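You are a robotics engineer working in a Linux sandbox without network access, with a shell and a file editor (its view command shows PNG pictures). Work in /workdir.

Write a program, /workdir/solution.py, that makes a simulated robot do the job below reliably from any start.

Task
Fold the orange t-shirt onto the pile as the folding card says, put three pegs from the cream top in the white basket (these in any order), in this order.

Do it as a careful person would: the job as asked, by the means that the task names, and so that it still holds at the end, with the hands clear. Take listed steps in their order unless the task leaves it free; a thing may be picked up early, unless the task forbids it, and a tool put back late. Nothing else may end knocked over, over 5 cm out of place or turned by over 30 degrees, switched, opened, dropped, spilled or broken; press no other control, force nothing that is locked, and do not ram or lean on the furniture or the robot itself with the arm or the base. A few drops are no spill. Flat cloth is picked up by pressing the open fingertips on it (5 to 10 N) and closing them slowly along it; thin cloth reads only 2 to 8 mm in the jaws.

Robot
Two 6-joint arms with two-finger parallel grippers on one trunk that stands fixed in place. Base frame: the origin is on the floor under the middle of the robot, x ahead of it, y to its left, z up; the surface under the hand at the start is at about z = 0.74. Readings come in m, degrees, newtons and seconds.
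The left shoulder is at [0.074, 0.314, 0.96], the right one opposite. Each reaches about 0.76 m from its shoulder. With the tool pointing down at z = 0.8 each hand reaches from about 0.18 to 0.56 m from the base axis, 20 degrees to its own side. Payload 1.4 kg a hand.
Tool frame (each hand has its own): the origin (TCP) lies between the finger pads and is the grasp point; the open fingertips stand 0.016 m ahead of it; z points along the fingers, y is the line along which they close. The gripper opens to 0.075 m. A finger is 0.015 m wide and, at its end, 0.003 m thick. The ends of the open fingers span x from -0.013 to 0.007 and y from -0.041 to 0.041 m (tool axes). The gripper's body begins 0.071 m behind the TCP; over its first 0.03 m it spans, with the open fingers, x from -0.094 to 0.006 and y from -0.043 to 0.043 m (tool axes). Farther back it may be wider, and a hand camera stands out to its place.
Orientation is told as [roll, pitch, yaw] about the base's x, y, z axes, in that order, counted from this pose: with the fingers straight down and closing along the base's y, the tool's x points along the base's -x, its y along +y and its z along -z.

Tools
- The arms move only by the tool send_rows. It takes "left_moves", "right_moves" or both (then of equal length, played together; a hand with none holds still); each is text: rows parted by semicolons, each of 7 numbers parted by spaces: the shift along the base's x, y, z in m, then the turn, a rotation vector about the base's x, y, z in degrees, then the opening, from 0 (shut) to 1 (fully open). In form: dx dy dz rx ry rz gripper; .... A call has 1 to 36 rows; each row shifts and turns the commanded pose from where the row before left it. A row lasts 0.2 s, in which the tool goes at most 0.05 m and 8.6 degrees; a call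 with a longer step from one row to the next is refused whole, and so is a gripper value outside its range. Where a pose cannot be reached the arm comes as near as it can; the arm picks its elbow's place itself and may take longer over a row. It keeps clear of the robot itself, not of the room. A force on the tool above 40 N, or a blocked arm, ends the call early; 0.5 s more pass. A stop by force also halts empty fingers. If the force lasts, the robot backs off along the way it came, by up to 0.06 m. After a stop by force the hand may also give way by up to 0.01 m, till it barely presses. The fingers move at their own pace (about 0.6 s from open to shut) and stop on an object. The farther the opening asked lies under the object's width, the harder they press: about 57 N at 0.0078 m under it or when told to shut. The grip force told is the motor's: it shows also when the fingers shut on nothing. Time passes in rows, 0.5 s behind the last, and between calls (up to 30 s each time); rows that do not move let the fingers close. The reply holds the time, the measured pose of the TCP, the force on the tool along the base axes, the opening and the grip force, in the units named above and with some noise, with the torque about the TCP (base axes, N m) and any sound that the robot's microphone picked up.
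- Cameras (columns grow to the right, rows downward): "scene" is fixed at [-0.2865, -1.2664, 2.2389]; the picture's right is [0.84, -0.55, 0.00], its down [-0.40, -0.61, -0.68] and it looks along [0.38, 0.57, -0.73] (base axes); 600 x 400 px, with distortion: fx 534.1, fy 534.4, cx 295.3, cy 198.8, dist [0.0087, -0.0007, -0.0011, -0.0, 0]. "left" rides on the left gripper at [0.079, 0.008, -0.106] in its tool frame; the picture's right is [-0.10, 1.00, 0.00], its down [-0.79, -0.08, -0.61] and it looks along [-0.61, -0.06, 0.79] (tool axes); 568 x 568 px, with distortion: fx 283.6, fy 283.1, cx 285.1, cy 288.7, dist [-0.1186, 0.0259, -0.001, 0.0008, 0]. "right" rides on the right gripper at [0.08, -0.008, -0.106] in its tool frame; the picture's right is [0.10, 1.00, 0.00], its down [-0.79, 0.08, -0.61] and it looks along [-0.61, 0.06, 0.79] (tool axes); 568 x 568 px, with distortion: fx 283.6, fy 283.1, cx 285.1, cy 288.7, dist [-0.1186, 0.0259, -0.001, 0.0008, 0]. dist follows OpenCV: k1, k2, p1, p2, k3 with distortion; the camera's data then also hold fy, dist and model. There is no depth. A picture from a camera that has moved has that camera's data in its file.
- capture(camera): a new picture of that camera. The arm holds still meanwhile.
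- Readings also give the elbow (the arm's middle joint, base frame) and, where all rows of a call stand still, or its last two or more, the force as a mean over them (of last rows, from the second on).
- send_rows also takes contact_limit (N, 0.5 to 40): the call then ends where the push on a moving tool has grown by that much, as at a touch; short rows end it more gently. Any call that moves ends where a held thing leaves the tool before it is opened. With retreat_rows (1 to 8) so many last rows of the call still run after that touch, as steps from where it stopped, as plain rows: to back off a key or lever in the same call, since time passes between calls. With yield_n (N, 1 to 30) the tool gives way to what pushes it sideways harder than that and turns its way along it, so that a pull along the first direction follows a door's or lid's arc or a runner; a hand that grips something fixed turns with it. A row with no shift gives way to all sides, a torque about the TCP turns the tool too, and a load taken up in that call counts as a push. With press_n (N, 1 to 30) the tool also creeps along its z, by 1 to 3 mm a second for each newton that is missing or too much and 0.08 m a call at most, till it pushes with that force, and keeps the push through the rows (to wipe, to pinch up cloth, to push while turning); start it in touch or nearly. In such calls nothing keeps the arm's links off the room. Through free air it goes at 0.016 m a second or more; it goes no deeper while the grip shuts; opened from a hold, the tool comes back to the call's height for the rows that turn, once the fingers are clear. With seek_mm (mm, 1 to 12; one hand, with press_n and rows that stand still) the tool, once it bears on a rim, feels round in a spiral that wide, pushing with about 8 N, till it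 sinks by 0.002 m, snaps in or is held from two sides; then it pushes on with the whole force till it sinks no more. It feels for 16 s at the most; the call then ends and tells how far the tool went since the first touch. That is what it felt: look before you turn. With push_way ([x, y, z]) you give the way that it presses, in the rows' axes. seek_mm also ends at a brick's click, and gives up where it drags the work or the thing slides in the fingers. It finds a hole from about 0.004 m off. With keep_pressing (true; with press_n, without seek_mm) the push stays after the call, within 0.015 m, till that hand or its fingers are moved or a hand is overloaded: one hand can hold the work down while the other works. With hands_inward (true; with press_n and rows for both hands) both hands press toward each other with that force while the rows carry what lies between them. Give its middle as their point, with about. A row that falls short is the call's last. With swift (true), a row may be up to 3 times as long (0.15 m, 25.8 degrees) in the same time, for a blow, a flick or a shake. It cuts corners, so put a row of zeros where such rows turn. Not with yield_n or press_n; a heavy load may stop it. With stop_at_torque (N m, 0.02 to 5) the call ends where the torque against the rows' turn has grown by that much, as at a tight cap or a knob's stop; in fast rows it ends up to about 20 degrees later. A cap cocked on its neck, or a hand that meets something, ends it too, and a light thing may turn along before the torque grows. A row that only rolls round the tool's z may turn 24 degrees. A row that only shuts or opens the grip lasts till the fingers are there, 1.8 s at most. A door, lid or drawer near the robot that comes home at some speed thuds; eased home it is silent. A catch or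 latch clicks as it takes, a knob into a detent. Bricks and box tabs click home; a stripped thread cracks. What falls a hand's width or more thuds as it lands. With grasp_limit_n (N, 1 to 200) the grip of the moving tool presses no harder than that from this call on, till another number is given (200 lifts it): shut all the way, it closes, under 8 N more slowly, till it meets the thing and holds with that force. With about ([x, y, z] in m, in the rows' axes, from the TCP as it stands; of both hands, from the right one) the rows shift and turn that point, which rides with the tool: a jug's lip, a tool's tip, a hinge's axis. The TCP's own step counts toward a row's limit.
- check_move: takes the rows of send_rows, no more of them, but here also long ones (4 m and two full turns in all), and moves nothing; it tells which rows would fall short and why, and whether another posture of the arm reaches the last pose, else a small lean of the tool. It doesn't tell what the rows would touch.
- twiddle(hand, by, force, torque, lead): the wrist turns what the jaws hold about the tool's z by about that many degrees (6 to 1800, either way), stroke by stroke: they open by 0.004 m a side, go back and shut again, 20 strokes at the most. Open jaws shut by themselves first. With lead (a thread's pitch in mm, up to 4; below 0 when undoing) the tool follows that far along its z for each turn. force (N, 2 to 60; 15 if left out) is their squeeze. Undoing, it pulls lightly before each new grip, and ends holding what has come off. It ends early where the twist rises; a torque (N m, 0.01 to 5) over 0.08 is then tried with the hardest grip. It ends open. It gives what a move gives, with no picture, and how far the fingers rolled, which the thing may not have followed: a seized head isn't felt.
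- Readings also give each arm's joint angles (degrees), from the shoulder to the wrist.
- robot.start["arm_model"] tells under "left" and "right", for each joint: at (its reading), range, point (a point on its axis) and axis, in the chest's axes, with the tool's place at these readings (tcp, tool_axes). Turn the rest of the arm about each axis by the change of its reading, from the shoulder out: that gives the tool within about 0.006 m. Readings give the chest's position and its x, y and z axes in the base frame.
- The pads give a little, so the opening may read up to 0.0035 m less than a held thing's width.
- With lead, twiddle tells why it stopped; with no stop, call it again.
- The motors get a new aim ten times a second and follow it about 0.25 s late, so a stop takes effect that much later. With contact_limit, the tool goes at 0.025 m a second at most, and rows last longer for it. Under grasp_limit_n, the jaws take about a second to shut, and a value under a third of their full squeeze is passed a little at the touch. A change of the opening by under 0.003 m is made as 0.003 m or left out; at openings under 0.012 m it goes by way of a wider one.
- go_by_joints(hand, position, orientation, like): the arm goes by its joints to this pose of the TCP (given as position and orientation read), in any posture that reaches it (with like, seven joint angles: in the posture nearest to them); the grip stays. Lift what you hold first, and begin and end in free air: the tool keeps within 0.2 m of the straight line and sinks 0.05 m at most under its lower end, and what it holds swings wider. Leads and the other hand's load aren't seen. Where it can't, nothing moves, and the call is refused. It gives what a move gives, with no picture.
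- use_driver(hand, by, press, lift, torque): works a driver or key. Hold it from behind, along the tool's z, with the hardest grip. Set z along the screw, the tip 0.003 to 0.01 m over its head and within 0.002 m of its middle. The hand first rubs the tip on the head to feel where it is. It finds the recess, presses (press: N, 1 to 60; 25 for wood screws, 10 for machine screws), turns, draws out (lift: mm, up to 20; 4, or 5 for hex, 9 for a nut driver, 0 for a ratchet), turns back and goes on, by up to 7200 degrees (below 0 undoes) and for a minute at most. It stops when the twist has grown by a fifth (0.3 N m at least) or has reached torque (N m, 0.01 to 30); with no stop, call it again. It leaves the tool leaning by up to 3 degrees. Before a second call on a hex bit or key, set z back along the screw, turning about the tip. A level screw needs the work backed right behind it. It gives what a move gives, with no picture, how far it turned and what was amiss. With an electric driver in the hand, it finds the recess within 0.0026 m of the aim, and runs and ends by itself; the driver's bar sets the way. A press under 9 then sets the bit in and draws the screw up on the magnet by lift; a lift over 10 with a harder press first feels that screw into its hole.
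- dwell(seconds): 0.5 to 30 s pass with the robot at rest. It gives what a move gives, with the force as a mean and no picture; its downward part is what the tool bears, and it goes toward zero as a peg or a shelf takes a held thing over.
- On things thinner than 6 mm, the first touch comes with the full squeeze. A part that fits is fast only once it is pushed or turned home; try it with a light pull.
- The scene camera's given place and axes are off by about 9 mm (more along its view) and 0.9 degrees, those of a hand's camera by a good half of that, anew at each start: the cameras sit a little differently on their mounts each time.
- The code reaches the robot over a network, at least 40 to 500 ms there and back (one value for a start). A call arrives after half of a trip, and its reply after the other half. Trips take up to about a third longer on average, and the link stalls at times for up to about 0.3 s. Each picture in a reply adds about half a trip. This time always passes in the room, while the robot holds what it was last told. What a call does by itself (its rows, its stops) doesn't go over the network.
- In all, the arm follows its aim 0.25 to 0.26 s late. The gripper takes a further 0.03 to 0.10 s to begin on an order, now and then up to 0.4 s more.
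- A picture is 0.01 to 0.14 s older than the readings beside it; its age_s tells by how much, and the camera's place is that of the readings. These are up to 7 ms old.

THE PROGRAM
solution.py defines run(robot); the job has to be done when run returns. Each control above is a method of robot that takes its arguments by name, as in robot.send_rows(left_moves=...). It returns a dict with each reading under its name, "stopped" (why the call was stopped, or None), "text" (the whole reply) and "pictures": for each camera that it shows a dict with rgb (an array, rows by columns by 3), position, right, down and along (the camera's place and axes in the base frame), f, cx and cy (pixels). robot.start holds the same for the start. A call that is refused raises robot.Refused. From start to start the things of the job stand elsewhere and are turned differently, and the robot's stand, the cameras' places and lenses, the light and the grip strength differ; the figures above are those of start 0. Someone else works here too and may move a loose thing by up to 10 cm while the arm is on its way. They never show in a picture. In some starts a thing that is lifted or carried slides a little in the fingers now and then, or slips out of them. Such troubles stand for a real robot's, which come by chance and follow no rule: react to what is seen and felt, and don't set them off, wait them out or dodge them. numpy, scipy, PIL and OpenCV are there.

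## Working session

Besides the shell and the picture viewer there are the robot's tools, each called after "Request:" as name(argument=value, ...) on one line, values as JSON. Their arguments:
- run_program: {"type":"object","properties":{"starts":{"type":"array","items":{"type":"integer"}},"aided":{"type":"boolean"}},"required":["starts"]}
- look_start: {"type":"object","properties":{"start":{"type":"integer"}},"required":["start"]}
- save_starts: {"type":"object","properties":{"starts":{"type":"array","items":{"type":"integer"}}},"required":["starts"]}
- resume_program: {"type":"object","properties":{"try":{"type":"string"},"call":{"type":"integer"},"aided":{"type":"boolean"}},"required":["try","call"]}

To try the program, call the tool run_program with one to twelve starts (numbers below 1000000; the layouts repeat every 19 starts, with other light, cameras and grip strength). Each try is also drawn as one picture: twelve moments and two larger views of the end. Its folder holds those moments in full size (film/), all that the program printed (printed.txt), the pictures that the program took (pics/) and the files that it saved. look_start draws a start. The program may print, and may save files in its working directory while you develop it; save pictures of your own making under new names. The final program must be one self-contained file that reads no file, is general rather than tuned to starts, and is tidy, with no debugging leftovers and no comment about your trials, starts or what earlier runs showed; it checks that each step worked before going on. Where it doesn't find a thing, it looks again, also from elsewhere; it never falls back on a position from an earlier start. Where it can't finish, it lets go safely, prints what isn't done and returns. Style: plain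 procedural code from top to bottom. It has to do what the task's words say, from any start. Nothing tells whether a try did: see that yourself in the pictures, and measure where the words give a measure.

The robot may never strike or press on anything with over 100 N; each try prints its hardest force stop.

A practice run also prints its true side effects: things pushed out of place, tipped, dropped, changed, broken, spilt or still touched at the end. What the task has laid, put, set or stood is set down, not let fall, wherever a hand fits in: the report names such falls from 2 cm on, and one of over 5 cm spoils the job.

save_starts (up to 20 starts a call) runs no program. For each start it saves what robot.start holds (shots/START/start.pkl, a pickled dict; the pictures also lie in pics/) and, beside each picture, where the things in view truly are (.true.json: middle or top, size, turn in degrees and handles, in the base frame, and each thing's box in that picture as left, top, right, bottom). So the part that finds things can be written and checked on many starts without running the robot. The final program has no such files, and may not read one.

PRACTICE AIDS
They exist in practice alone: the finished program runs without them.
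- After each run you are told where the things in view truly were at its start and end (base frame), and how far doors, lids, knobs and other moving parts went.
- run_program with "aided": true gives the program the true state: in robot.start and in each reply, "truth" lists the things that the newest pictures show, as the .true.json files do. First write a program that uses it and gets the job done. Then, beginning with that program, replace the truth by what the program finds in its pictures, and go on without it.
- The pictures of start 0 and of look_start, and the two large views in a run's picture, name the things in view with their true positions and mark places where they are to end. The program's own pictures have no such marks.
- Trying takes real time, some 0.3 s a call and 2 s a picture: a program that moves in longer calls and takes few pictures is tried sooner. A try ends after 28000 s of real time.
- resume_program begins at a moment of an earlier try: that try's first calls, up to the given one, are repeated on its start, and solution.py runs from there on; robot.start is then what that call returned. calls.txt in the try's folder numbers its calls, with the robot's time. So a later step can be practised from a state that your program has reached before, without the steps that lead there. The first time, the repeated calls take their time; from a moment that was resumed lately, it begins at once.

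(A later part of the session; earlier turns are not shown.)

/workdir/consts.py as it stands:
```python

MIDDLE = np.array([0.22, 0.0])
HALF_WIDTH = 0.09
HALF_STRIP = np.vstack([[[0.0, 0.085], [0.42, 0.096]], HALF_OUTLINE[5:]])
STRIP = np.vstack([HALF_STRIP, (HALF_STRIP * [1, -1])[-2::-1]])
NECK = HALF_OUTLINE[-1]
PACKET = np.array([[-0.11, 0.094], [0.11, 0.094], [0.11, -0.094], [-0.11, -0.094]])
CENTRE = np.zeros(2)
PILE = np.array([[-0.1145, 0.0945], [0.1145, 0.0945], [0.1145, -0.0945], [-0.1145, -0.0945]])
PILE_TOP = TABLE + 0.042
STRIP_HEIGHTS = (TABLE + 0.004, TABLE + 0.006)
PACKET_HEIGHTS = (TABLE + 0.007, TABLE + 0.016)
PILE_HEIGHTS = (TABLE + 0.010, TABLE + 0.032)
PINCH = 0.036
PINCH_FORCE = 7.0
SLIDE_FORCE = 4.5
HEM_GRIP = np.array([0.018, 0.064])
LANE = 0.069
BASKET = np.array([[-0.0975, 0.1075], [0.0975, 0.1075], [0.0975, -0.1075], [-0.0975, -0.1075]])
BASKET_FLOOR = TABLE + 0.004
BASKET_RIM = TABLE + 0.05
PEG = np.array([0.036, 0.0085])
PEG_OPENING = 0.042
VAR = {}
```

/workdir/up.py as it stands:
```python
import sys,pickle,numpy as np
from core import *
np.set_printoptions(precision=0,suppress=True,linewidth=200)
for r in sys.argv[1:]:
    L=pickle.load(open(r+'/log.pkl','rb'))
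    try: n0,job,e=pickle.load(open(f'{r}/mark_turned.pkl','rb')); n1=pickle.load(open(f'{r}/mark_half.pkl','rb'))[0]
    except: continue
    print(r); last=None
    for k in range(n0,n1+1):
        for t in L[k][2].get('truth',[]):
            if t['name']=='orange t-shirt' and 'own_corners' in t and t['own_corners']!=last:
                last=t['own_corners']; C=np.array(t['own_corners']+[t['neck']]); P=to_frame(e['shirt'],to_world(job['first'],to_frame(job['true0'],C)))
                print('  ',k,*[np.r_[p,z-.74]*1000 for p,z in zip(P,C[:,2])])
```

View /workdir/v/b.png

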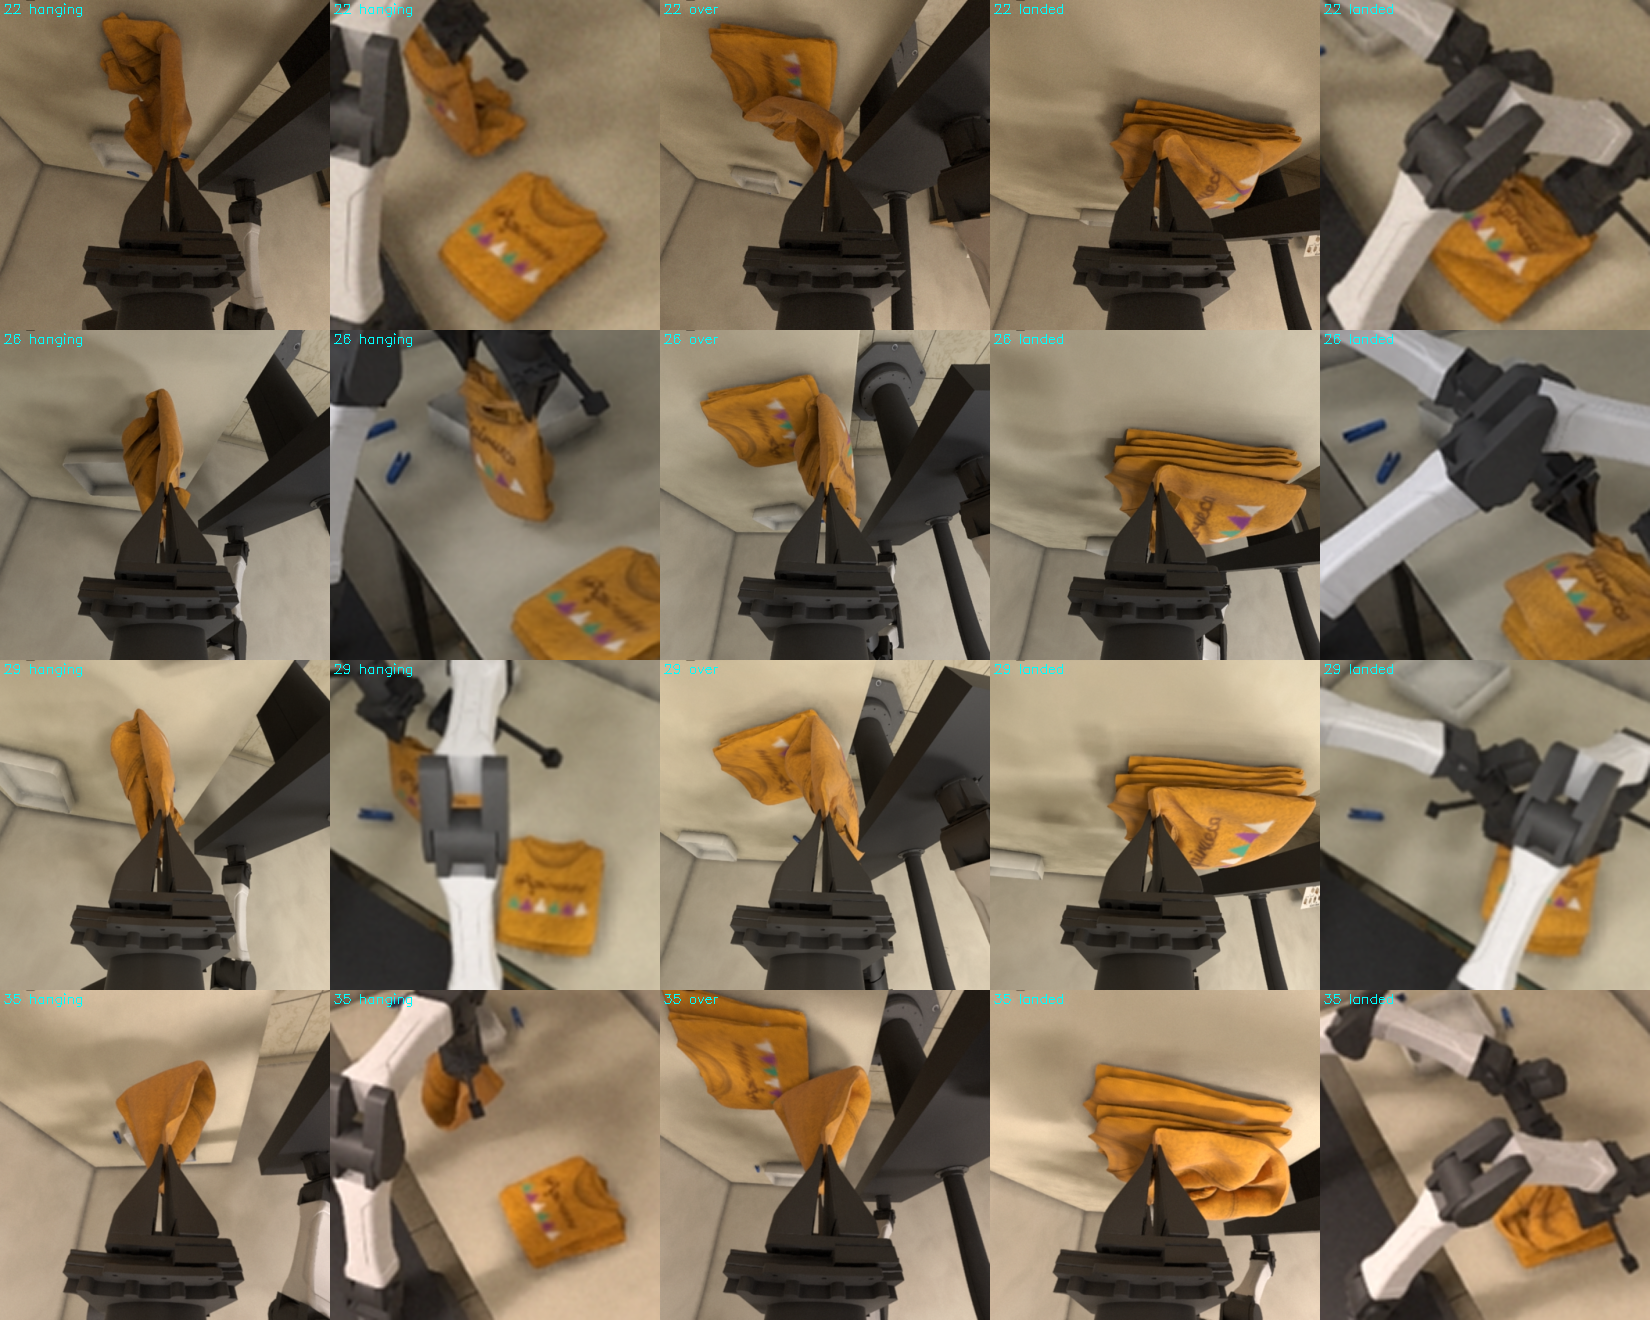

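```bash
cd /workdir && sed -n '/^OPEN END/,/^landed/p' runs/024_start29/say.txt | cut -c1-260; python3 up.py runs/024_* | awk '/runs/{print;next}{l[NR]=$0; print}' | grep -B3 -A0 -E "runs|^$" | head -60; python3 up.py runs/024_start35 | tail -3
```

```text
OPEN END [0.18   0.1969] {'left': array([-14.8835, -10.5147,  -6.3487]), 'right': array([-24.2509, -15.0387,  -8.1688])}
MARK end call 118
  #119 send_rows [] t=207.7 wall=1242 stop=None | l [0.2694, 0.0766, 0.7786] F[0.2, 0.4, 1.6] w0.049 0.0 | r [0.2842, -0.071, 0.7819] F[0.5, 0.0, 1.9] w0.0512 0.1
above l [-2.8  6.2 -2.5] rot [ 0.3  1.2 -0.7] r [-2.1 -3.1  0.3] rot [-0.2  0.6  0.3]
  #120 send_rows [] t=209.4 wall=1259 stop=None | l [0.2682, 0.0716, 0.763] F[-0.4, 1.3, 10.4] w0.0488 0.1 | r [0.2858, -0.0683, 0.764] F[-0.5, 0.1, 11.3] w0.0512 0.0
down l [-3.9  1.7 -0.2] rot [ 0.6  1.3 -1. ] r [-0.  -0.2  1. ] rot [-0.   0.9  0.5]
  #121 send_rows ['grasp_limit_n'] t=211.3 wall=1283 stop=None | l [0.2722, 0.0696, 0.7639] F[0.8, 2.5, 9.9] w0.0062 29.5 | r [0.2916, -0.0671, 0.7626] F[-0.8, -0.2, 9.4] w0.0036 50.3
pinched [0.0062, 0.0036] [29.5, 50.3] l [0.  0.1 0.1] rot [-0.6  1.2 -0.7] r [ 5.6  0.7 -0.8] rot [1.4 1.1 0.4]
  #122 send_rows [] t=213.2 wall=1304 stop=None | r [0.2921, -0.0625, 0.7656] F[0.3, -1.2, -0.7] w0.06 0.1
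  #123 send_rows [] t=214.3 wall=1318 stop=None | r [0.2942, -0.0628, 0.8223] F[0.0, 0.3, -2.0] w0.06 0.1
  #124 send_rows [] t=215.8 wall=1336 stop=None | r [0.2828, -0.0703, 0.7798] F[-0.9, 0.0, 1.9] w0.054 0.0
above r [-3.  -2.4 -1.9] rot [-0.4  0.5  0.5]
  #125 send_rows [] t=217.5 wall=1356 stop=None | r [0.285, -0.0699, 0.7635] F[-0.7, -0.7, 10.3] w0.0538 0.1
down r [-1.2 -2.6 -0.1] rot [-0.7  0.9  1. ]
  #126 send_rows ['grasp_limit_n'] t=223.1 wall=1430 stop=None | r [0.2835, -0.0696, 0.7622] F[-0.9, -0.7, 10.1] w0.0056 5.6
  #127 send_rows ['grasp_limit_n'] t=224.0 wall=1443 stop=None | r [0.2835, -0.0696, 0.7622] F[-0.6, -0.5, 11.3] w0.0056 6.7
pinched [0.0056] [6.7] r [-2.8 -1.8 -0.9] rot [-0.8  0.8  1.3]
  #128 send_rows [] t=227.0 wall=1477 stop=None | l [0.3736, 0.0848, 1.0001] F[-4.6, 1.0, -2.7] w0.006 29.3 | r [0.3935, -0.055, 1.004] F[-4.9, -2.7, -1.6] w0.0032 50.0
  #131 send_rows [] t=232.5 wall=1533 stop=None | l [0.2249, -0.2216, 0.9817] F[-1.1, 6.7, -2.4] w0.006 29.0 | r [0.2999, -0.3492, 0.9757] F[-1.0, 0.1, -1.8] w0.0032 50.2
over l [-1.8 -1.1 -2.3] rot [0.3 1.4 0.3] r [ 0.8  5.8 -1. ] rot [-1.4 -0.8  0.7]
  #134 send_rows [] t=236.6 wall=1579 stop=None | l [0.3961, -0.1424, 0.827] F[0.3, -0.4, 2.3] w0.006 29.2 | r [0.468, -0.2639, 0.8139] F[-4.7, 0.3, 0.6] w0.0032 50.1
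landed l [ 1.3 -7.6  9. ] rot [ 0.1 -0.6  0.3] r [0.1 2.4 2.2] rot [-0.3 -0.1  0.7] ([-18.0, 10.0], -95, -67, 'top', 44)
runs/024_start19
--
   67 [  0. -37. 213.] [ -4.  27. 202.] [232.  -2.  16.] [238.  40.  18.] [316.  16.   2.]
   68 [226. -31.  50.] [237.  39.  52.] [234.  -2.  11.] [243.  39.   7.] [316.  15.   2.]
   69 [294. -12.  12.] [296.  24.  10.] [235.  -2.  13.] [243.  39.  11.] [316.  15.   2.]
runs/024_start22
--
   66 [ 26. -28. 220.] [  6.  24. 197.] [243. -23.  12.] [231.  26.   9.] [327. -10.   2.]
   67 [253. -33.  56.] [233.  21.  39.] [246. -23.  10.] [236.  26.   8.] [328. -12.   2.]
   68 [291. -26.  13.] [291.  13.  10.] [247. -23.  10.] [237.  26.  10.] [330. -12.   2.]
runs/024_start26
--
   67 [236. -46.  51.] [232.  23.  51.] [241. -53.   6.] [223.  28.   5.] [326. -18.   2.]
   68 [304. -40.  24.] [300.  18.   9.] [243. -54.  13.] [225.  29.   7.] [329. -18.   2.]
   69 [303. -39.  24.] [300.  18.   9.] [243. -54.  13.] [225.  29.   7.] [329. -18.   2.]
runs/024_start29
--
   66 [ 10. -32. 215.] [  2.  36. 189.] [236. -38.  10.] [245.  28.  13.] [328.   2.   2.]
   67 [256. -34.  55.] [239.  34.  42.] [241. -41.   8.] [252.  26.   9.] [332.  -1.   2.]
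   68 [302. -30.   6.] [303.  26.  12.] [242. -42.  11.] [253.  25.   9.] [333.  -4.   2.]
runs/024_start31
--
   74 [ 10. -35. 208.] [  7.  18. 199.] [241. -29.  14.] [229.   6.  22.] [328.   7.   2.]
   75 [244. -30.  48.] [253.  29.  47.] [247. -29.  10.] [237.   5.  14.] [332.   7.   2.]
   76 [304. -17.  10.] [297.  18.   6.] [247. -29.  12.] [238.   4.  17.] [332.   7.   2.]
runs/024_start35
   68 [246. -38.  56.] [235.  33.  56.] [231. -51.  16.] [248.  18.  12.] [333.  -2.   2.]
   69 [303. -23.   9.] [307.  13.   8.] [232. -50.  18.] [250.  18.  14.] [335.  -4.   2.]
   70 [303. -23.   9.] [307.  13.   8.] [232. -50.  18.] [250.  19.  14.] [335.  -4.   2.]
```

```bash
cd /workdir; ls; wc -l core.py consts.py cloth.py see.py fold.py half.py xfer.py pegs.py exp.py dev.py; cat exp.py; cat build.sh
```

```text
D.pkl
b1.py
b2.py
build.sh
clear.py
cloth.py
consts.py
core.py
crop.py
ctop.py
dev.py
exp.py
fin.py
fold.py
fric.py
half.py
hm.py
kin.py
lay.py
lib0.py
meas.py
mock.py
mont.py
obs.py
old
p1.py
pegs.py
pics
pp.py
row.py
runs
see.py
sh.py
sheet.py
shots
solution.py
start0
stiff.py
tb.py
te.py
tips.py
top.py
tr.py
turn.py
tv.py
tv2.py
tw.py
up.py
up2.py
v
vh.py
views.pkl
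viz.py
vv.py
xfer.py
zoom.py
  552 core.py
   24 consts.py
  284 cloth.py
   85 see.py
  180 fold.py
  122 half.py
  237 xfer.py
  243 pegs.py
   25 exp.py
  106 dev.py
 1858 total


BASE = {"h": 0.18, "short": 0.062, "power": 2.5, "turn lean": 0.32, "opening": 0.05, "least": 0.005, "roll": 0.11, "hang": 0.18,
        "behind": 0.015, "spread": 0.003, "landing": 0.058, "rest": 0.016, "flip power": 1.8, "stroke": 1.0, "release": 0.33,
        "cloth": True, "pegs": False}
VARIANTS = {n: {"stroke": 1.3, "flip power": 1.4, "opening": 0.044} for n in (26, 31, 22)}


def run(robot):
    job = begin(robot)
    VAR.update(BASE, **VARIANTS.get(start_number(), {}))
    say("variant", VAR)
    shirt = survey(job)
    job["true0"] = truth_frame(truth("orange t-shirt"))
    stage("around")
    find_things(job, shirt)
    say("ROUGH PILE", (job["pile"] - true_pile(job)) * 1000)
    mark(job, "survey", shirt=shirt)
    if VAR["cloth"]:
        strip, width = turn_strip(job, fold_sides(job, shirt))
        mark(job, "turned", shirt=strip)
        lay_on_pile(job, half_fold(job, strip, width))
    if VAR["pegs"]:
        gather_pegs(job)
    park(job, HANDS)
cat core.py consts.py cloth.py see.py fold.py half.py xfer.py pegs.py ${1:-exp.py} dev.py > solution.py
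```

```bash
cd /workdir; cat xfer.py
```

```text
# ---------------------------------------------------------------- onto the pile

def print_patches(view, packet, z):
    """The coloured patches of the print on a folded shirt, each as u and v in its frame and the number of its colour."""
    points = grid(packet, (-0.1, 0.05), (-0.13, 0.13), 0.0015)
    r, g, b = np.moveaxis(sample(view, smooth(view), points, z), -1, 0)
    kinds = (b > 0.55 * r) * (1 + (g > 0.8 * r) + (g > 1.2 * r))
    patches = []
    for kind in (1, 2, 3):
        mask = cv2.morphologyEx((kinds == kind).astype(np.uint8), cv2.MORPH_OPEN, np.ones((3, 3), np.uint8))
        _, labels, stats, _ = cv2.connectedComponentsWithStats(mask)
        patches += [np.r_[to_frame(packet, points[labels == label]).mean(0), kind]
                    for label, (left, top, width, height, area) in enumerate(stats[1:], 1)
                    if 35 < area < 300 and min(left, top) > 0 and left + width < mask.shape[1] and top + height < mask.shape[0]]
    return np.array(patches).reshape(-1, 3)


def measure_packet(job, packet):
    """The folded shirt's frame, from its middle toward its collar, and the pictures that show it."""
    views = overview(job, packet[:2] - [0.02, 0])
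    fitted = find_near(job, views, packet, PACKET, PACKET_HEIGHTS[1])
    fitted, agreeing = track(views, fitted, PACKET, np.array([True, False, True, True]), PACKET_HEIGHTS)
    say("PACKET", fitted, (fitted - packet) * 1000, agreeing)
    return fitted, views


def cheapest(places, cheap_cost, further_cost):
    """The place for which the two costs add up to least; the further one is reckoned only where it can matter."""
    best = (np.inf, None)
    for cost, place in sorted(((cheap_cost(place), place) for place in places), key=lambda pair: pair[0]):
        if cost >= best[0]:
            break
        best = min(best, (cost + further_cost(place), place), key=lambda pair: pair[0])
    say("cheapest", best[0], best[1], cheap_cost(best[1]))
    return best[1]


def turning_place(job, packet):
    """A free place for the packet, turned round, so far to the left that the pile finds room within both hands' reach."""
    points, things = filled(PACKET), things_on_table(job)
    angle = np.clip(0.2, job["pile"][2] - 0.26, job["pile"][2] + 0.26)
    wanted = max(0.08, job["pile"][1] + 0.42)
    return cheapest([np.array([x, y, np.pi + angle]) for x in np.arange(0.36, 0.51, 0.01) for y in np.arange(-0.16, 0.17, 0.01)],
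                    lambda place: 4 * abs(place[1] - wanted) + 1.5 * place[0],
                    lambda place: max(crowding(job, things, to_world(packet + share * (place - packet), points))
                                      for share in (0.3, 0.55, 0.7, 0.85, 1.0)))


def turn_packet(job, packet):
    """Slides the packet round, a quarter turn at a time, till its collar is toward the robot."""
    stage("packet")
    packet = measure_packet(job, packet)[0]
    mark(job, "half", shirt=packet)
    goal = turning_place(job, packet)
    for step in range(4):
        stage(f"round{step}")
        then = (packet + goal) / 2 if goal[2] - packet[2] > 2.0 else goal
        holds = {}
        for hand in HANDS:
            spot = SIDE[hand] * heading((np.pi - packet[2] - then[2]) / 2)
            spot *= min(0.086, 0.068 / max(abs(spot[1]), 0.1))
            holds[hand] = (spot, steady_yaw(job, hand, spot, packet, then), VAR["turn lean"])
        slide(job, holds, frames_between(packet, then, CENTRE), CLOTH + 0.005, clearance=0.055)
        packet, views = measure_packet(job, then)
        mark(job, f"round{step}", shirt=packet)
        if abs(packet[2] - goal[2]) < 0.25 and np.linalg.norm(packet[:2] - goal[:2]) < 0.035:
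            return packet
    raise Trouble("the folded t-shirt does not turn round")


def look_at_pile(job, height=0.34):
    out = bearing(job["pile"][:2] - job["right"]["base"])
    return look_at(job, "right", job["pile"][:2], out + np.clip(job["pile"][2] - out, -0.35, 0.35), height)


def measure_pile(job, top, packet=None):
    """Looks at the pile again, and once more if it is not where it was thought to be."""
    for height in (0.34, 0.34, 0.4):
        view = look_at_pile(job, height)
        found, seen = find_shape([view], orange_votes, PILE, range(-45, 46, 5), TABLE + 0.025,
                                 None if packet is None else to_world(packet, PACKET))
        pile, agreeing = track([view], found, PILE, heights=(PILE_HEIGHTS[0], top - 0.01))
        say("PILE", pile, (pile - job["pile"]) * 1000, agreeing, "error", (pile - true_pile(job)) * 1000, seen, "stack", true_stack())
        if seen > 0.4:
            moved, job["pile"] = np.linalg.norm(pile[:2] - job["pile"][:2]), pile
            if moved < 0.04:
                return
    raise Trouble("the pile is not to be seen")


def laying_place(job, packet):
    """A free place beside the packet where both hands reach over the pile, and from where it can be pushed back."""
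    home, things, points = job["pile"], things_on_table(job)[1:], filled(PILE)

    def awkward(place):
        slant = wrap(bearing(home[:2] - place[:2]) - (place[2] + home[2]) / 2 + np.pi / 2)
        twist = place[2] - bearing(to_world(place, [-0.13, -0.15]) - job["right"]["base"])
        return (0.3 * np.linalg.norm(place[:2] - home[:2]) + 0.2 * abs(place[2] - home[2]) + 2 * max(abs(slant) - 0.35, 0.0)
                + 0.8 * max(twist - 0.4, 0.0)
                + 6 * max(np.linalg.norm(to_world(place, [0.12, LANE]) - job["left"]["base"]) - 0.59, 0.0)
                + 3 * max(0.25 - to_world(place, PILE)[:, 0].min(), 0.0))

    def crowded(place):
        return (crowding(job, [(packet, PACKET[1] + 0.02)], to_world(place, points))
                + max(crowding(job, things, to_world(home + share * (place - home), points)) for share in (0.2, 0.4, 0.7, 1.0)))

    place = cheapest([np.array([x, y, home[2] + swing]) for x in np.arange(0.35, 0.51, 0.015) for y in np.arange(-0.36, -0.05, 0.01)
                      for swing in np.linspace(-0.3, 0.3, 7)], awkward, crowded)
    say("laying place", place, place - home, "left reach", np.linalg.norm(to_world(place, [0.12, LANE]) - job["left"]["base"]), "slant", wrap(bearing(home[:2] - place[:2]) - (place[2] + home[2]) / 2 + np.pi / 2), "strain", strain(job, side_by_side(place, 0.11, PILE_TOP + 0.02, 0.46, LANE)))
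    return place


def draw_pile(job, packet):
    """Slides the pile to where both hands reach over it."""
    goal = laying_place(job, packet)
    for _ in range(3):
        yaw = bearing(job["pile"][:2] - job["right"]["base"])
        travel(job, {"right": over(job, "right", job["pile"], tool_axes(yaw), 0.12) + (1.0,)})
        slide(job, {"right": (CENTRE, yaw, 0.0)}, frames_between(job["pile"], goal, CENTRE), PILE_TOP + 0.001, 0.07, 0.05, 6.0)
        job["pile"] = goal
        stage("drawn")
        measure_pile(job, PILE_TOP, packet)
        if np.linalg.norm(job["pile"][:2] - goal[:2]) < 0.025 and abs(job["pile"][2] - goal[2]) < 0.15:
            break
    views = overview(job, job["pile"][:2])
    say("BOTH", (track(views, job["pile"], PILE, heights=PILE_HEIGHTS)[0] - true_pile(job)) * 1000, [(track([view], job["pile"], PILE, heights=PILE_HEIGHTS)[0] - true_pile(job)) * 1000 for view in views])
    job["pile"] = track(views, job["pile"], PILE, heights=PILE_HEIGHTS)[0]
    mark(job, "drawn", pile=job["pile"])


def open_end(job, packet):
    """The frame from the middle of the packet's shoulders toward its fold, and where in it each hand meets their edge."""
    packet, views = measure_packet(job, packet)
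    left, right = (fold_line(views, packet, side, (-0.09, 0.09), PACKET_HEIGHTS) for side in (1, -1))
    frame = np.r_[to_world(packet, [0.1, (left - right)(0.06) / 2]), packet[2] - np.pi]
    uv = edges_facing(views, frame, np.pi, (TABLE + 0.004, TABLE + 0.008), 0.5)
    lanes = {hand: uv[(np.abs(uv - [0, SIDE[hand] * LANE]) < [0.04, 0.011]).all(1), 0] for hand in HANDS}
    say("OPEN END", (left + right)([-0.09, 0.09]), {hand: np.percentile(u, [10, 50, 90]) * 1000 for hand, u in lanes.items() if len(u)})
    mark(job, "end", shirt=packet)
    if min(len(u) for u in lanes.values()) < 2:
        raise Trouble("the folded t-shirt's shoulders are not to be seen")
    return frame, {hand: np.median(u) for hand, u in lanes.items()}


def turn_over(job, packet):
    """Lifts the packet by the corners of its open end and lays it on the pile, fold first, so that its print comes up."""
    stage("end")
    frame, edges = open_end(job, packet)
    frame = ahead(frame, np.mean(list(edges.values())))
    opening, hang = VAR["opening"], VAR["hang"]
    pinch(job, dict.fromkeys(HANDS, VAR["least"]), lambda hand, attempt: end_grasp(
        job, hand, frame, edges[hand] - np.mean(list(edges.values())) + opening / 2 - 0.005, LANE, opening + 0.004 * attempt, VAR["roll"]),
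        CLOTH + 0.002, 0.055)
    first, last = held_at(job, frame), ahead(job["pile"], -0.1145 - VAR["behind"])
    v, top = LANE + VAR["spread"], PILE_TOP + hang
    carry_end(job, [(ahead(first, 0.4 * z), CLOTH + z, LANE + VAR["spread"] * min(z / 0.1, 1)) for z in np.linspace(0.016, top + 0.02 - CLOTH, 10)])
    snap(job, "hanging", "right", "scene")
    carry_end(job, [(step, top + 0.02, v) for step in frames_between(held_at(job, frame), last, CENTRE)[1:]] + [(last, top, v)] * 2)
    say("over", *miss(job, HANDS))
    snap(job, "over", "right", "scene")
    carry_end(job, arch(last, 0.1145 + VAR["behind"] + VAR["landing"], top, PILE_TOP + VAR["rest"], v, VAR["flip power"]))
    say("landed", *miss(job, HANDS), true_on_pile())
    snap(job, "landed", "right", "scene")
    let_go(job, HANDS, VAR["stroke"] * heading(last[2]), VAR["release"])


def pat(job, hand, frame, spots, floor):
    """Presses the cloth down with the open fingertips at these spots of the frame."""
    legs = []
    for spot in spots:
        tip, axes = within_reach(job, hand, at(to_world(frame, spot), floor), tool_axes(frame[2]))
        above = within_reach(job, hand, tip + 0.055 * UP, axes) + (0.7,)
        legs += [(FAST, {hand: above}), (0.02, {hand: (tip, axes, 0.7)}), (FAST, {}), (FAST, {hand: above})]
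    move(job, *legs)


def push_pile(job, goal):
    """Pushes the pile to this frame with the open fingertips low against its left side."""
    hand, pile = "right", job["pile"]
    way = to_frame(pile, goal)
    spot = np.array([PILE[1, 1] * way[0] / way[1], PILE[1, 1] + 0.006])
    stations = [(pile, 0.03, 0.09), (pile, 0.03, 0.0)] + [(frame, 0.0, 0.0) for frame in frames_between(pile, goal, CENTRE)] + [
        (goal, 0.025, 0.003), (goal, 0.03, 0.09)]
    ways = [[(at(to_world(frame, spot + [0, off]), TABLE + 0.013 + z), tool_axes(frame[2] + yaw, lean)) for frame, off, z in stations]
            for yaw, lean in ((np.pi / 2, -0.3), (-np.pi / 2, 0.55))]
    poses = min(ways, key=lambda poses: max(strain(job, {hand: pose}) for pose in (poses[1], poses[-3])))
    say("push", way, goal[2] - pile[2], [[round(strain(job, {hand: pose}), 2) for pose in (poses[1], poses[-3])] for poses in ways])
    poses = [within_reach(job, hand, *pose) + (1.0,) for pose in poses]
    travel(job, {hand: poses[0]})
    move(job, (0.025, {hand: poses[1]}))
    trim(job, [hand])
    carry(job, {hand: poses[1:-2]})
    say("pushed", *miss(job, [hand]))
    move(job, (0.02, {hand: poses[-2]}), (FAST, {hand: poses[-1]}))
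    job["pile"] = goal


def push_home(job, home):
    """Pushes the pile back to where it stood, a stretch at a time."""
    stage("home")
    for _ in range(6):
        pile = job["pile"]
        way = to_frame(pile, home)
        if way[1] > -0.012:
            break
        way[0] = np.clip(way[0], 0.6 * way[1], -0.6 * way[1])
        share = 1 / np.ceil(-way[1] / 0.17)
        push_pile(job, np.r_[to_world(pile, share * way), pile[2] + share * np.clip(home[2] - pile[2], 1.3 * way[1], -1.3 * way[1])])
        measure_pile(job, PILE_TOP + 0.022)
    say("HOME", (job["pile"] - home) * 1000, true_on_pile())
    mark(job, "home", pile=job["pile"])
    if np.linalg.norm(job["pile"][:2] - home[:2]) > 0.04 or abs(job["pile"][2] - home[2]) > 0.45:
        print("Not done: the pile is not back in its place.")


def lay_on_pile(job, packet):
    """Draws the pile near, turns the packet over onto it, pats it flat and pushes the pile back."""
    packet = turn_packet(job, packet)
    stage("pile")
    measure_pile(job, PILE_TOP, packet)
    home = job["pile"]
    draw_pile(job, packet)
    turn_over(job, packet)
    park(job, ["left"])
    stage("done")  # dev
    look_at_pile(job)  # dev
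    mark(job, "done", pile=job["pile"])
    say("DONE", true_on_pile())
    pat(job, "right", job["pile"], [[0, -0.05], [0, 0], [0, 0.05], [-0.075, 0.045], [-0.075, -0.045], [0.07, -0.045], [0.07, 0.045]],
        PILE_TOP + 0.002)
    stage("patted")
    patches = print_patches(look_at_pile(job), job["pile"], PILE_TOP + 0.018)
    mark(job, "patted", pile=job["pile"])
    say("SQUARE", len(patches), "true", true_on_pile(), "pile", (true_pile(job) - job["pile"]) * 1000)
    push_home(job, home)
```

```bash
cd /workdir; cat half.py; cat consts.py
```

```text
# ---------------------------------------------------------------- folding along the length

def side_by_side(frame, u, z, lean=0.48, v=HEM_GRIP[1]):
    """Both hands over the strip's edges, leaning away from each other."""
    return {hand: (at(to_world(frame, [u, SIDE[hand] * v]), z), tool_axes(frame[2] - SIDE[hand] * np.pi / 2, lean))
            for hand in HANDS}


def turning_hands(first):
    """The hand nearer to the strip's hem and the one nearer to its collar."""
    return ("right", "left") if np.sin(first[2]) > 0 else ("left", "right")


def far_hold(job, first, goal):
    """The spot, as near to the collar as the reach allows, by which to turn the strip, and how far off it comes to lie."""
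    near, far = turning_hands(first)
    for spot in np.linspace([0.34, 0.045], [0.26, 0.01], 5) * [1, SIDE[near]]:
        distance = np.linalg.norm(to_world(goal, spot) - job[far]["base"])
        if distance < 0.63:
            break
    return spot, distance


def folding_place(job, first):
    """A free place for the strip, hem toward the robot, where both hands reach well."""
    home, best = to_world(first, MIDDLE), (np.inf, None)
    points = filled(STRIP)
    for angle in np.arange(-0.3, 0.46, 0.15):
        for y in home[1] + np.arange(-0.12, 0.161, 0.02):
            frame = frame_at([0.0, y], angle)
            frame[0] += max(job["edge"] + 0.015 - to_world(frame, STRIP)[:, 0].min(),
                            0.25 - min(tip[0] for tip, _ in side_by_side(frame, HEM_GRIP[0], CLOTH).values()))
            spot, distance = far_hold(job, first, frame)
            cost = (0.3 * abs(angle) + 0.6 * abs(y - home[1]) + 2 * (0.34 - spot[0]) + 20 * max(distance - 0.63, 0.0)
                    + 10 * max(np.linalg.norm(to_world(frame, [0.21, 0.07]) - job["right"]["base"]) - 0.53, 0.0)
                    + max(crowding(job, things_on_table(job), to_world(step, points)) for step in turning(first, frame)[3::3] + [frame]))
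            if cost < best[0]:
                cost += max(strain(job, side_by_side(frame, HEM_GRIP[0], CLOTH)), strain(job, side_by_side(frame, 0.33, CLOTH + 0.03)))
                best = min(best, (cost, frame), key=lambda pair: pair[0])
    if best[1] is None:
        raise Trouble("there is no place within reach to fold the t-shirt")
    say("folding place", best[0], best[1], to_world(best[1], MIDDLE) - home, far_hold(job, first, best[1]))
    return best[1]


def turning(first, last):
    return frames_between(first, last, lead=lambda share: np.sin(share * np.pi / 2))


def steady_yaw(job, hand, spot, first, last):
    """The yaw to begin with so that the wrist has most room to turn with the cloth."""
    return np.mean([bearing(to_world(frame, spot) - job[hand]["base"]) for frame in (first, last)]) - wrap(last[2] - first[2]) / 2


def turn_strip(job, strip):
    """Slides the strip round till its hem is toward the robot; returns its frame and the hem's width."""
    goal = folding_place(job, strip)
    near, far = turning_hands(strip)
    spots = ((near, [0.055, -SIDE[near] * 0.04], 0.5), (far, far_hold(job, strip, goal)[0], 0.15))
    stage("turned")
    for _ in range(3):
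        slide(job, {hand: (spot, steady_yaw(job, hand, spot, strip, goal), lean) for hand, spot, lean in spots},
              turning(strip, goal), CLOTH + 0.002)
        views = overview(job, to_world(goal, [0.12, 0]))
        strip, width = measure_strip(views, find_near(job, views, goal, STRIP, STRIP_HEIGHTS[1]))
        say("TURNED", (strip - goal) * 1000)
        if np.linalg.norm(strip[:2] - goal[:2]) < 0.045 and abs(wrap(strip[2] - goal[2])) < 0.2:
            return strip, width
    raise Trouble("the t-shirt does not turn round")


def end_grasp(job, hand, frame, u, v, opening, roll):
    """A pinch of all layers at this hand's corner of the cloth's near end, leaning no more than the reach asks."""
    poses = [side_by_side(frame, u, CLOTH, lean, v)[hand] for lean in np.arange(0.46, 0.78, 0.04)]
    poses = [(tip, rolled(axes, heading(frame[2]), roll)) for tip, axes in poses]
    tip, axes = within_reach(job, hand, *max(poses, key=lambda pose: min(inverse(job[hand], *pose)[1], 0.07)))
    return tip[:2], axes, opening


def held_at(job, frame):
    """The frame moved ahead to where the hands are."""
    return ahead(frame, np.mean([to_frame(frame, true_pose(job, hand)[0])[0] for hand in HANDS]))


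def carry_end(job, way):
    """Both hands carry the end that they hold through these (frame, z, half the distance between the hands)."""
    paths = {hand: [] for hand in HANDS}
    for i, (frame, z, v) in enumerate(way, 1):
        for hand, (tip, axes) in side_by_side(frame, 0.0, z, 0.46, v).items():
            axes = between(job[hand]["goal"] + (0,), (tip, axes, 0), min(i / 4, 1))[1]
            roll, (least, most) = inverse(job[hand], tip, axes)[0][5], job[hand]["range"][5]
            axes = turn((np.clip(roll, least + 0.09, most - 0.09) - roll) * true_forward(job[hand], inverse(job[hand], tip, axes)[0])[3][5]) @ axes
            paths[hand].append(within_reach(job, hand, tip, axes, 0.7) + (0.0,))
    if not (carry(job, paths) and holding(job, HANDS)):
        raise Trouble("the hands could not carry the t-shirt's end")


def arch(frame, span, top, bottom, v, power):
    """A way for carry_end that leads so far ahead and falls ever more steeply."""
    return [(ahead(frame, share * span), bottom + (top - bottom) * (1 - share ** power), v)
            for share in np.sin(np.linspace(0, 1.2, 15)[1:]) / np.sin(1.2)]


def half_fold(job, strip, width):
    """Lifts the hem, which draws the collar nearer, and lays it over the shoulders; returns the packet's frame."""
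    v, height = np.clip(width / 2 - 0.022, 0.059, 0.072), VAR["h"]
    pinch(job, dict.fromkeys(HANDS, 0.0024),
          lambda hand, attempt: end_grasp(job, hand, strip, HEM_GRIP[0] + 0.002 * attempt, v, 0.044, 0.06))
    hem = held_at(job, strip)
    carry_end(job, [(hem, CLOTH + z, v + 0.02 * z) for z in np.linspace(0.014, height, 8)])
    collar = np.minimum(STRIP[:, 0], np.roll(STRIP[:, 0], -1)) > 0.4
    views = [look(job, hand) for hand in HANDS]
    keep(*views, tag="up")
    drawn, agreeing = track(views, ahead(strip, 0.064 - height), STRIP, collar, STRIP_HEIGHTS)
    neck = to_frame(hem, to_world(drawn, NECK))[0]
    say("NECK", to_frame(strip, to_world(drawn, NECK)), agreeing)
    carry_end(job, arch(hem, neck - VAR["short"], CLOTH + height, CLOTH + 0.017, v + 0.004, VAR["power"]))
    say("half end", *miss(job, HANDS))
    let_go(job, HANDS, heading(strip[2]))
    return ahead(hem, neck - 0.098)

MIDDLE = np.array([0.22, 0.0])
HALF_WIDTH = 0.09
HALF_STRIP = np.vstack([[[0.0, 0.085], [0.42, 0.096]], HALF_OUTLINE[5:]])
STRIP = np.vstack([HALF_STRIP, (HALF_STRIP * [1, -1])[-2::-1]])
NECK = HALF_OUTLINE[-1]
PACKET = np.array([[-0.11, 0.094], [0.11, 0.094], [0.11, -0.094], [-0.11, -0.094]])
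CENTRE = np.zeros(2)
PILE = np.array([[-0.1145, 0.0945], [0.1145, 0.0945], [0.1145, -0.0945], [-0.1145, -0.0945]])
PILE_TOP = TABLE + 0.042
STRIP_HEIGHTS = (TABLE + 0.004, TABLE + 0.006)
PACKET_HEIGHTS = (TABLE + 0.007, TABLE + 0.016)
PILE_HEIGHTS = (TABLE + 0.010, TABLE + 0.032)
PINCH = 0.036
PINCH_FORCE = 7.0
SLIDE_FORCE = 4.5
HEM_GRIP = np.array([0.018, 0.064])
LANE = 0.069
BASKET = np.array([[-0.0975, 0.1075], [0.0975, 0.1075], [0.0975, -0.1075], [-0.0975, -0.1075]])
BASKET_FLOOR = TABLE + 0.004
BASKET_RIM = TABLE + 0.05
PEG = np.array([0.036, 0.0085])
PEG_OPENING = 0.042
VAR = {}
```

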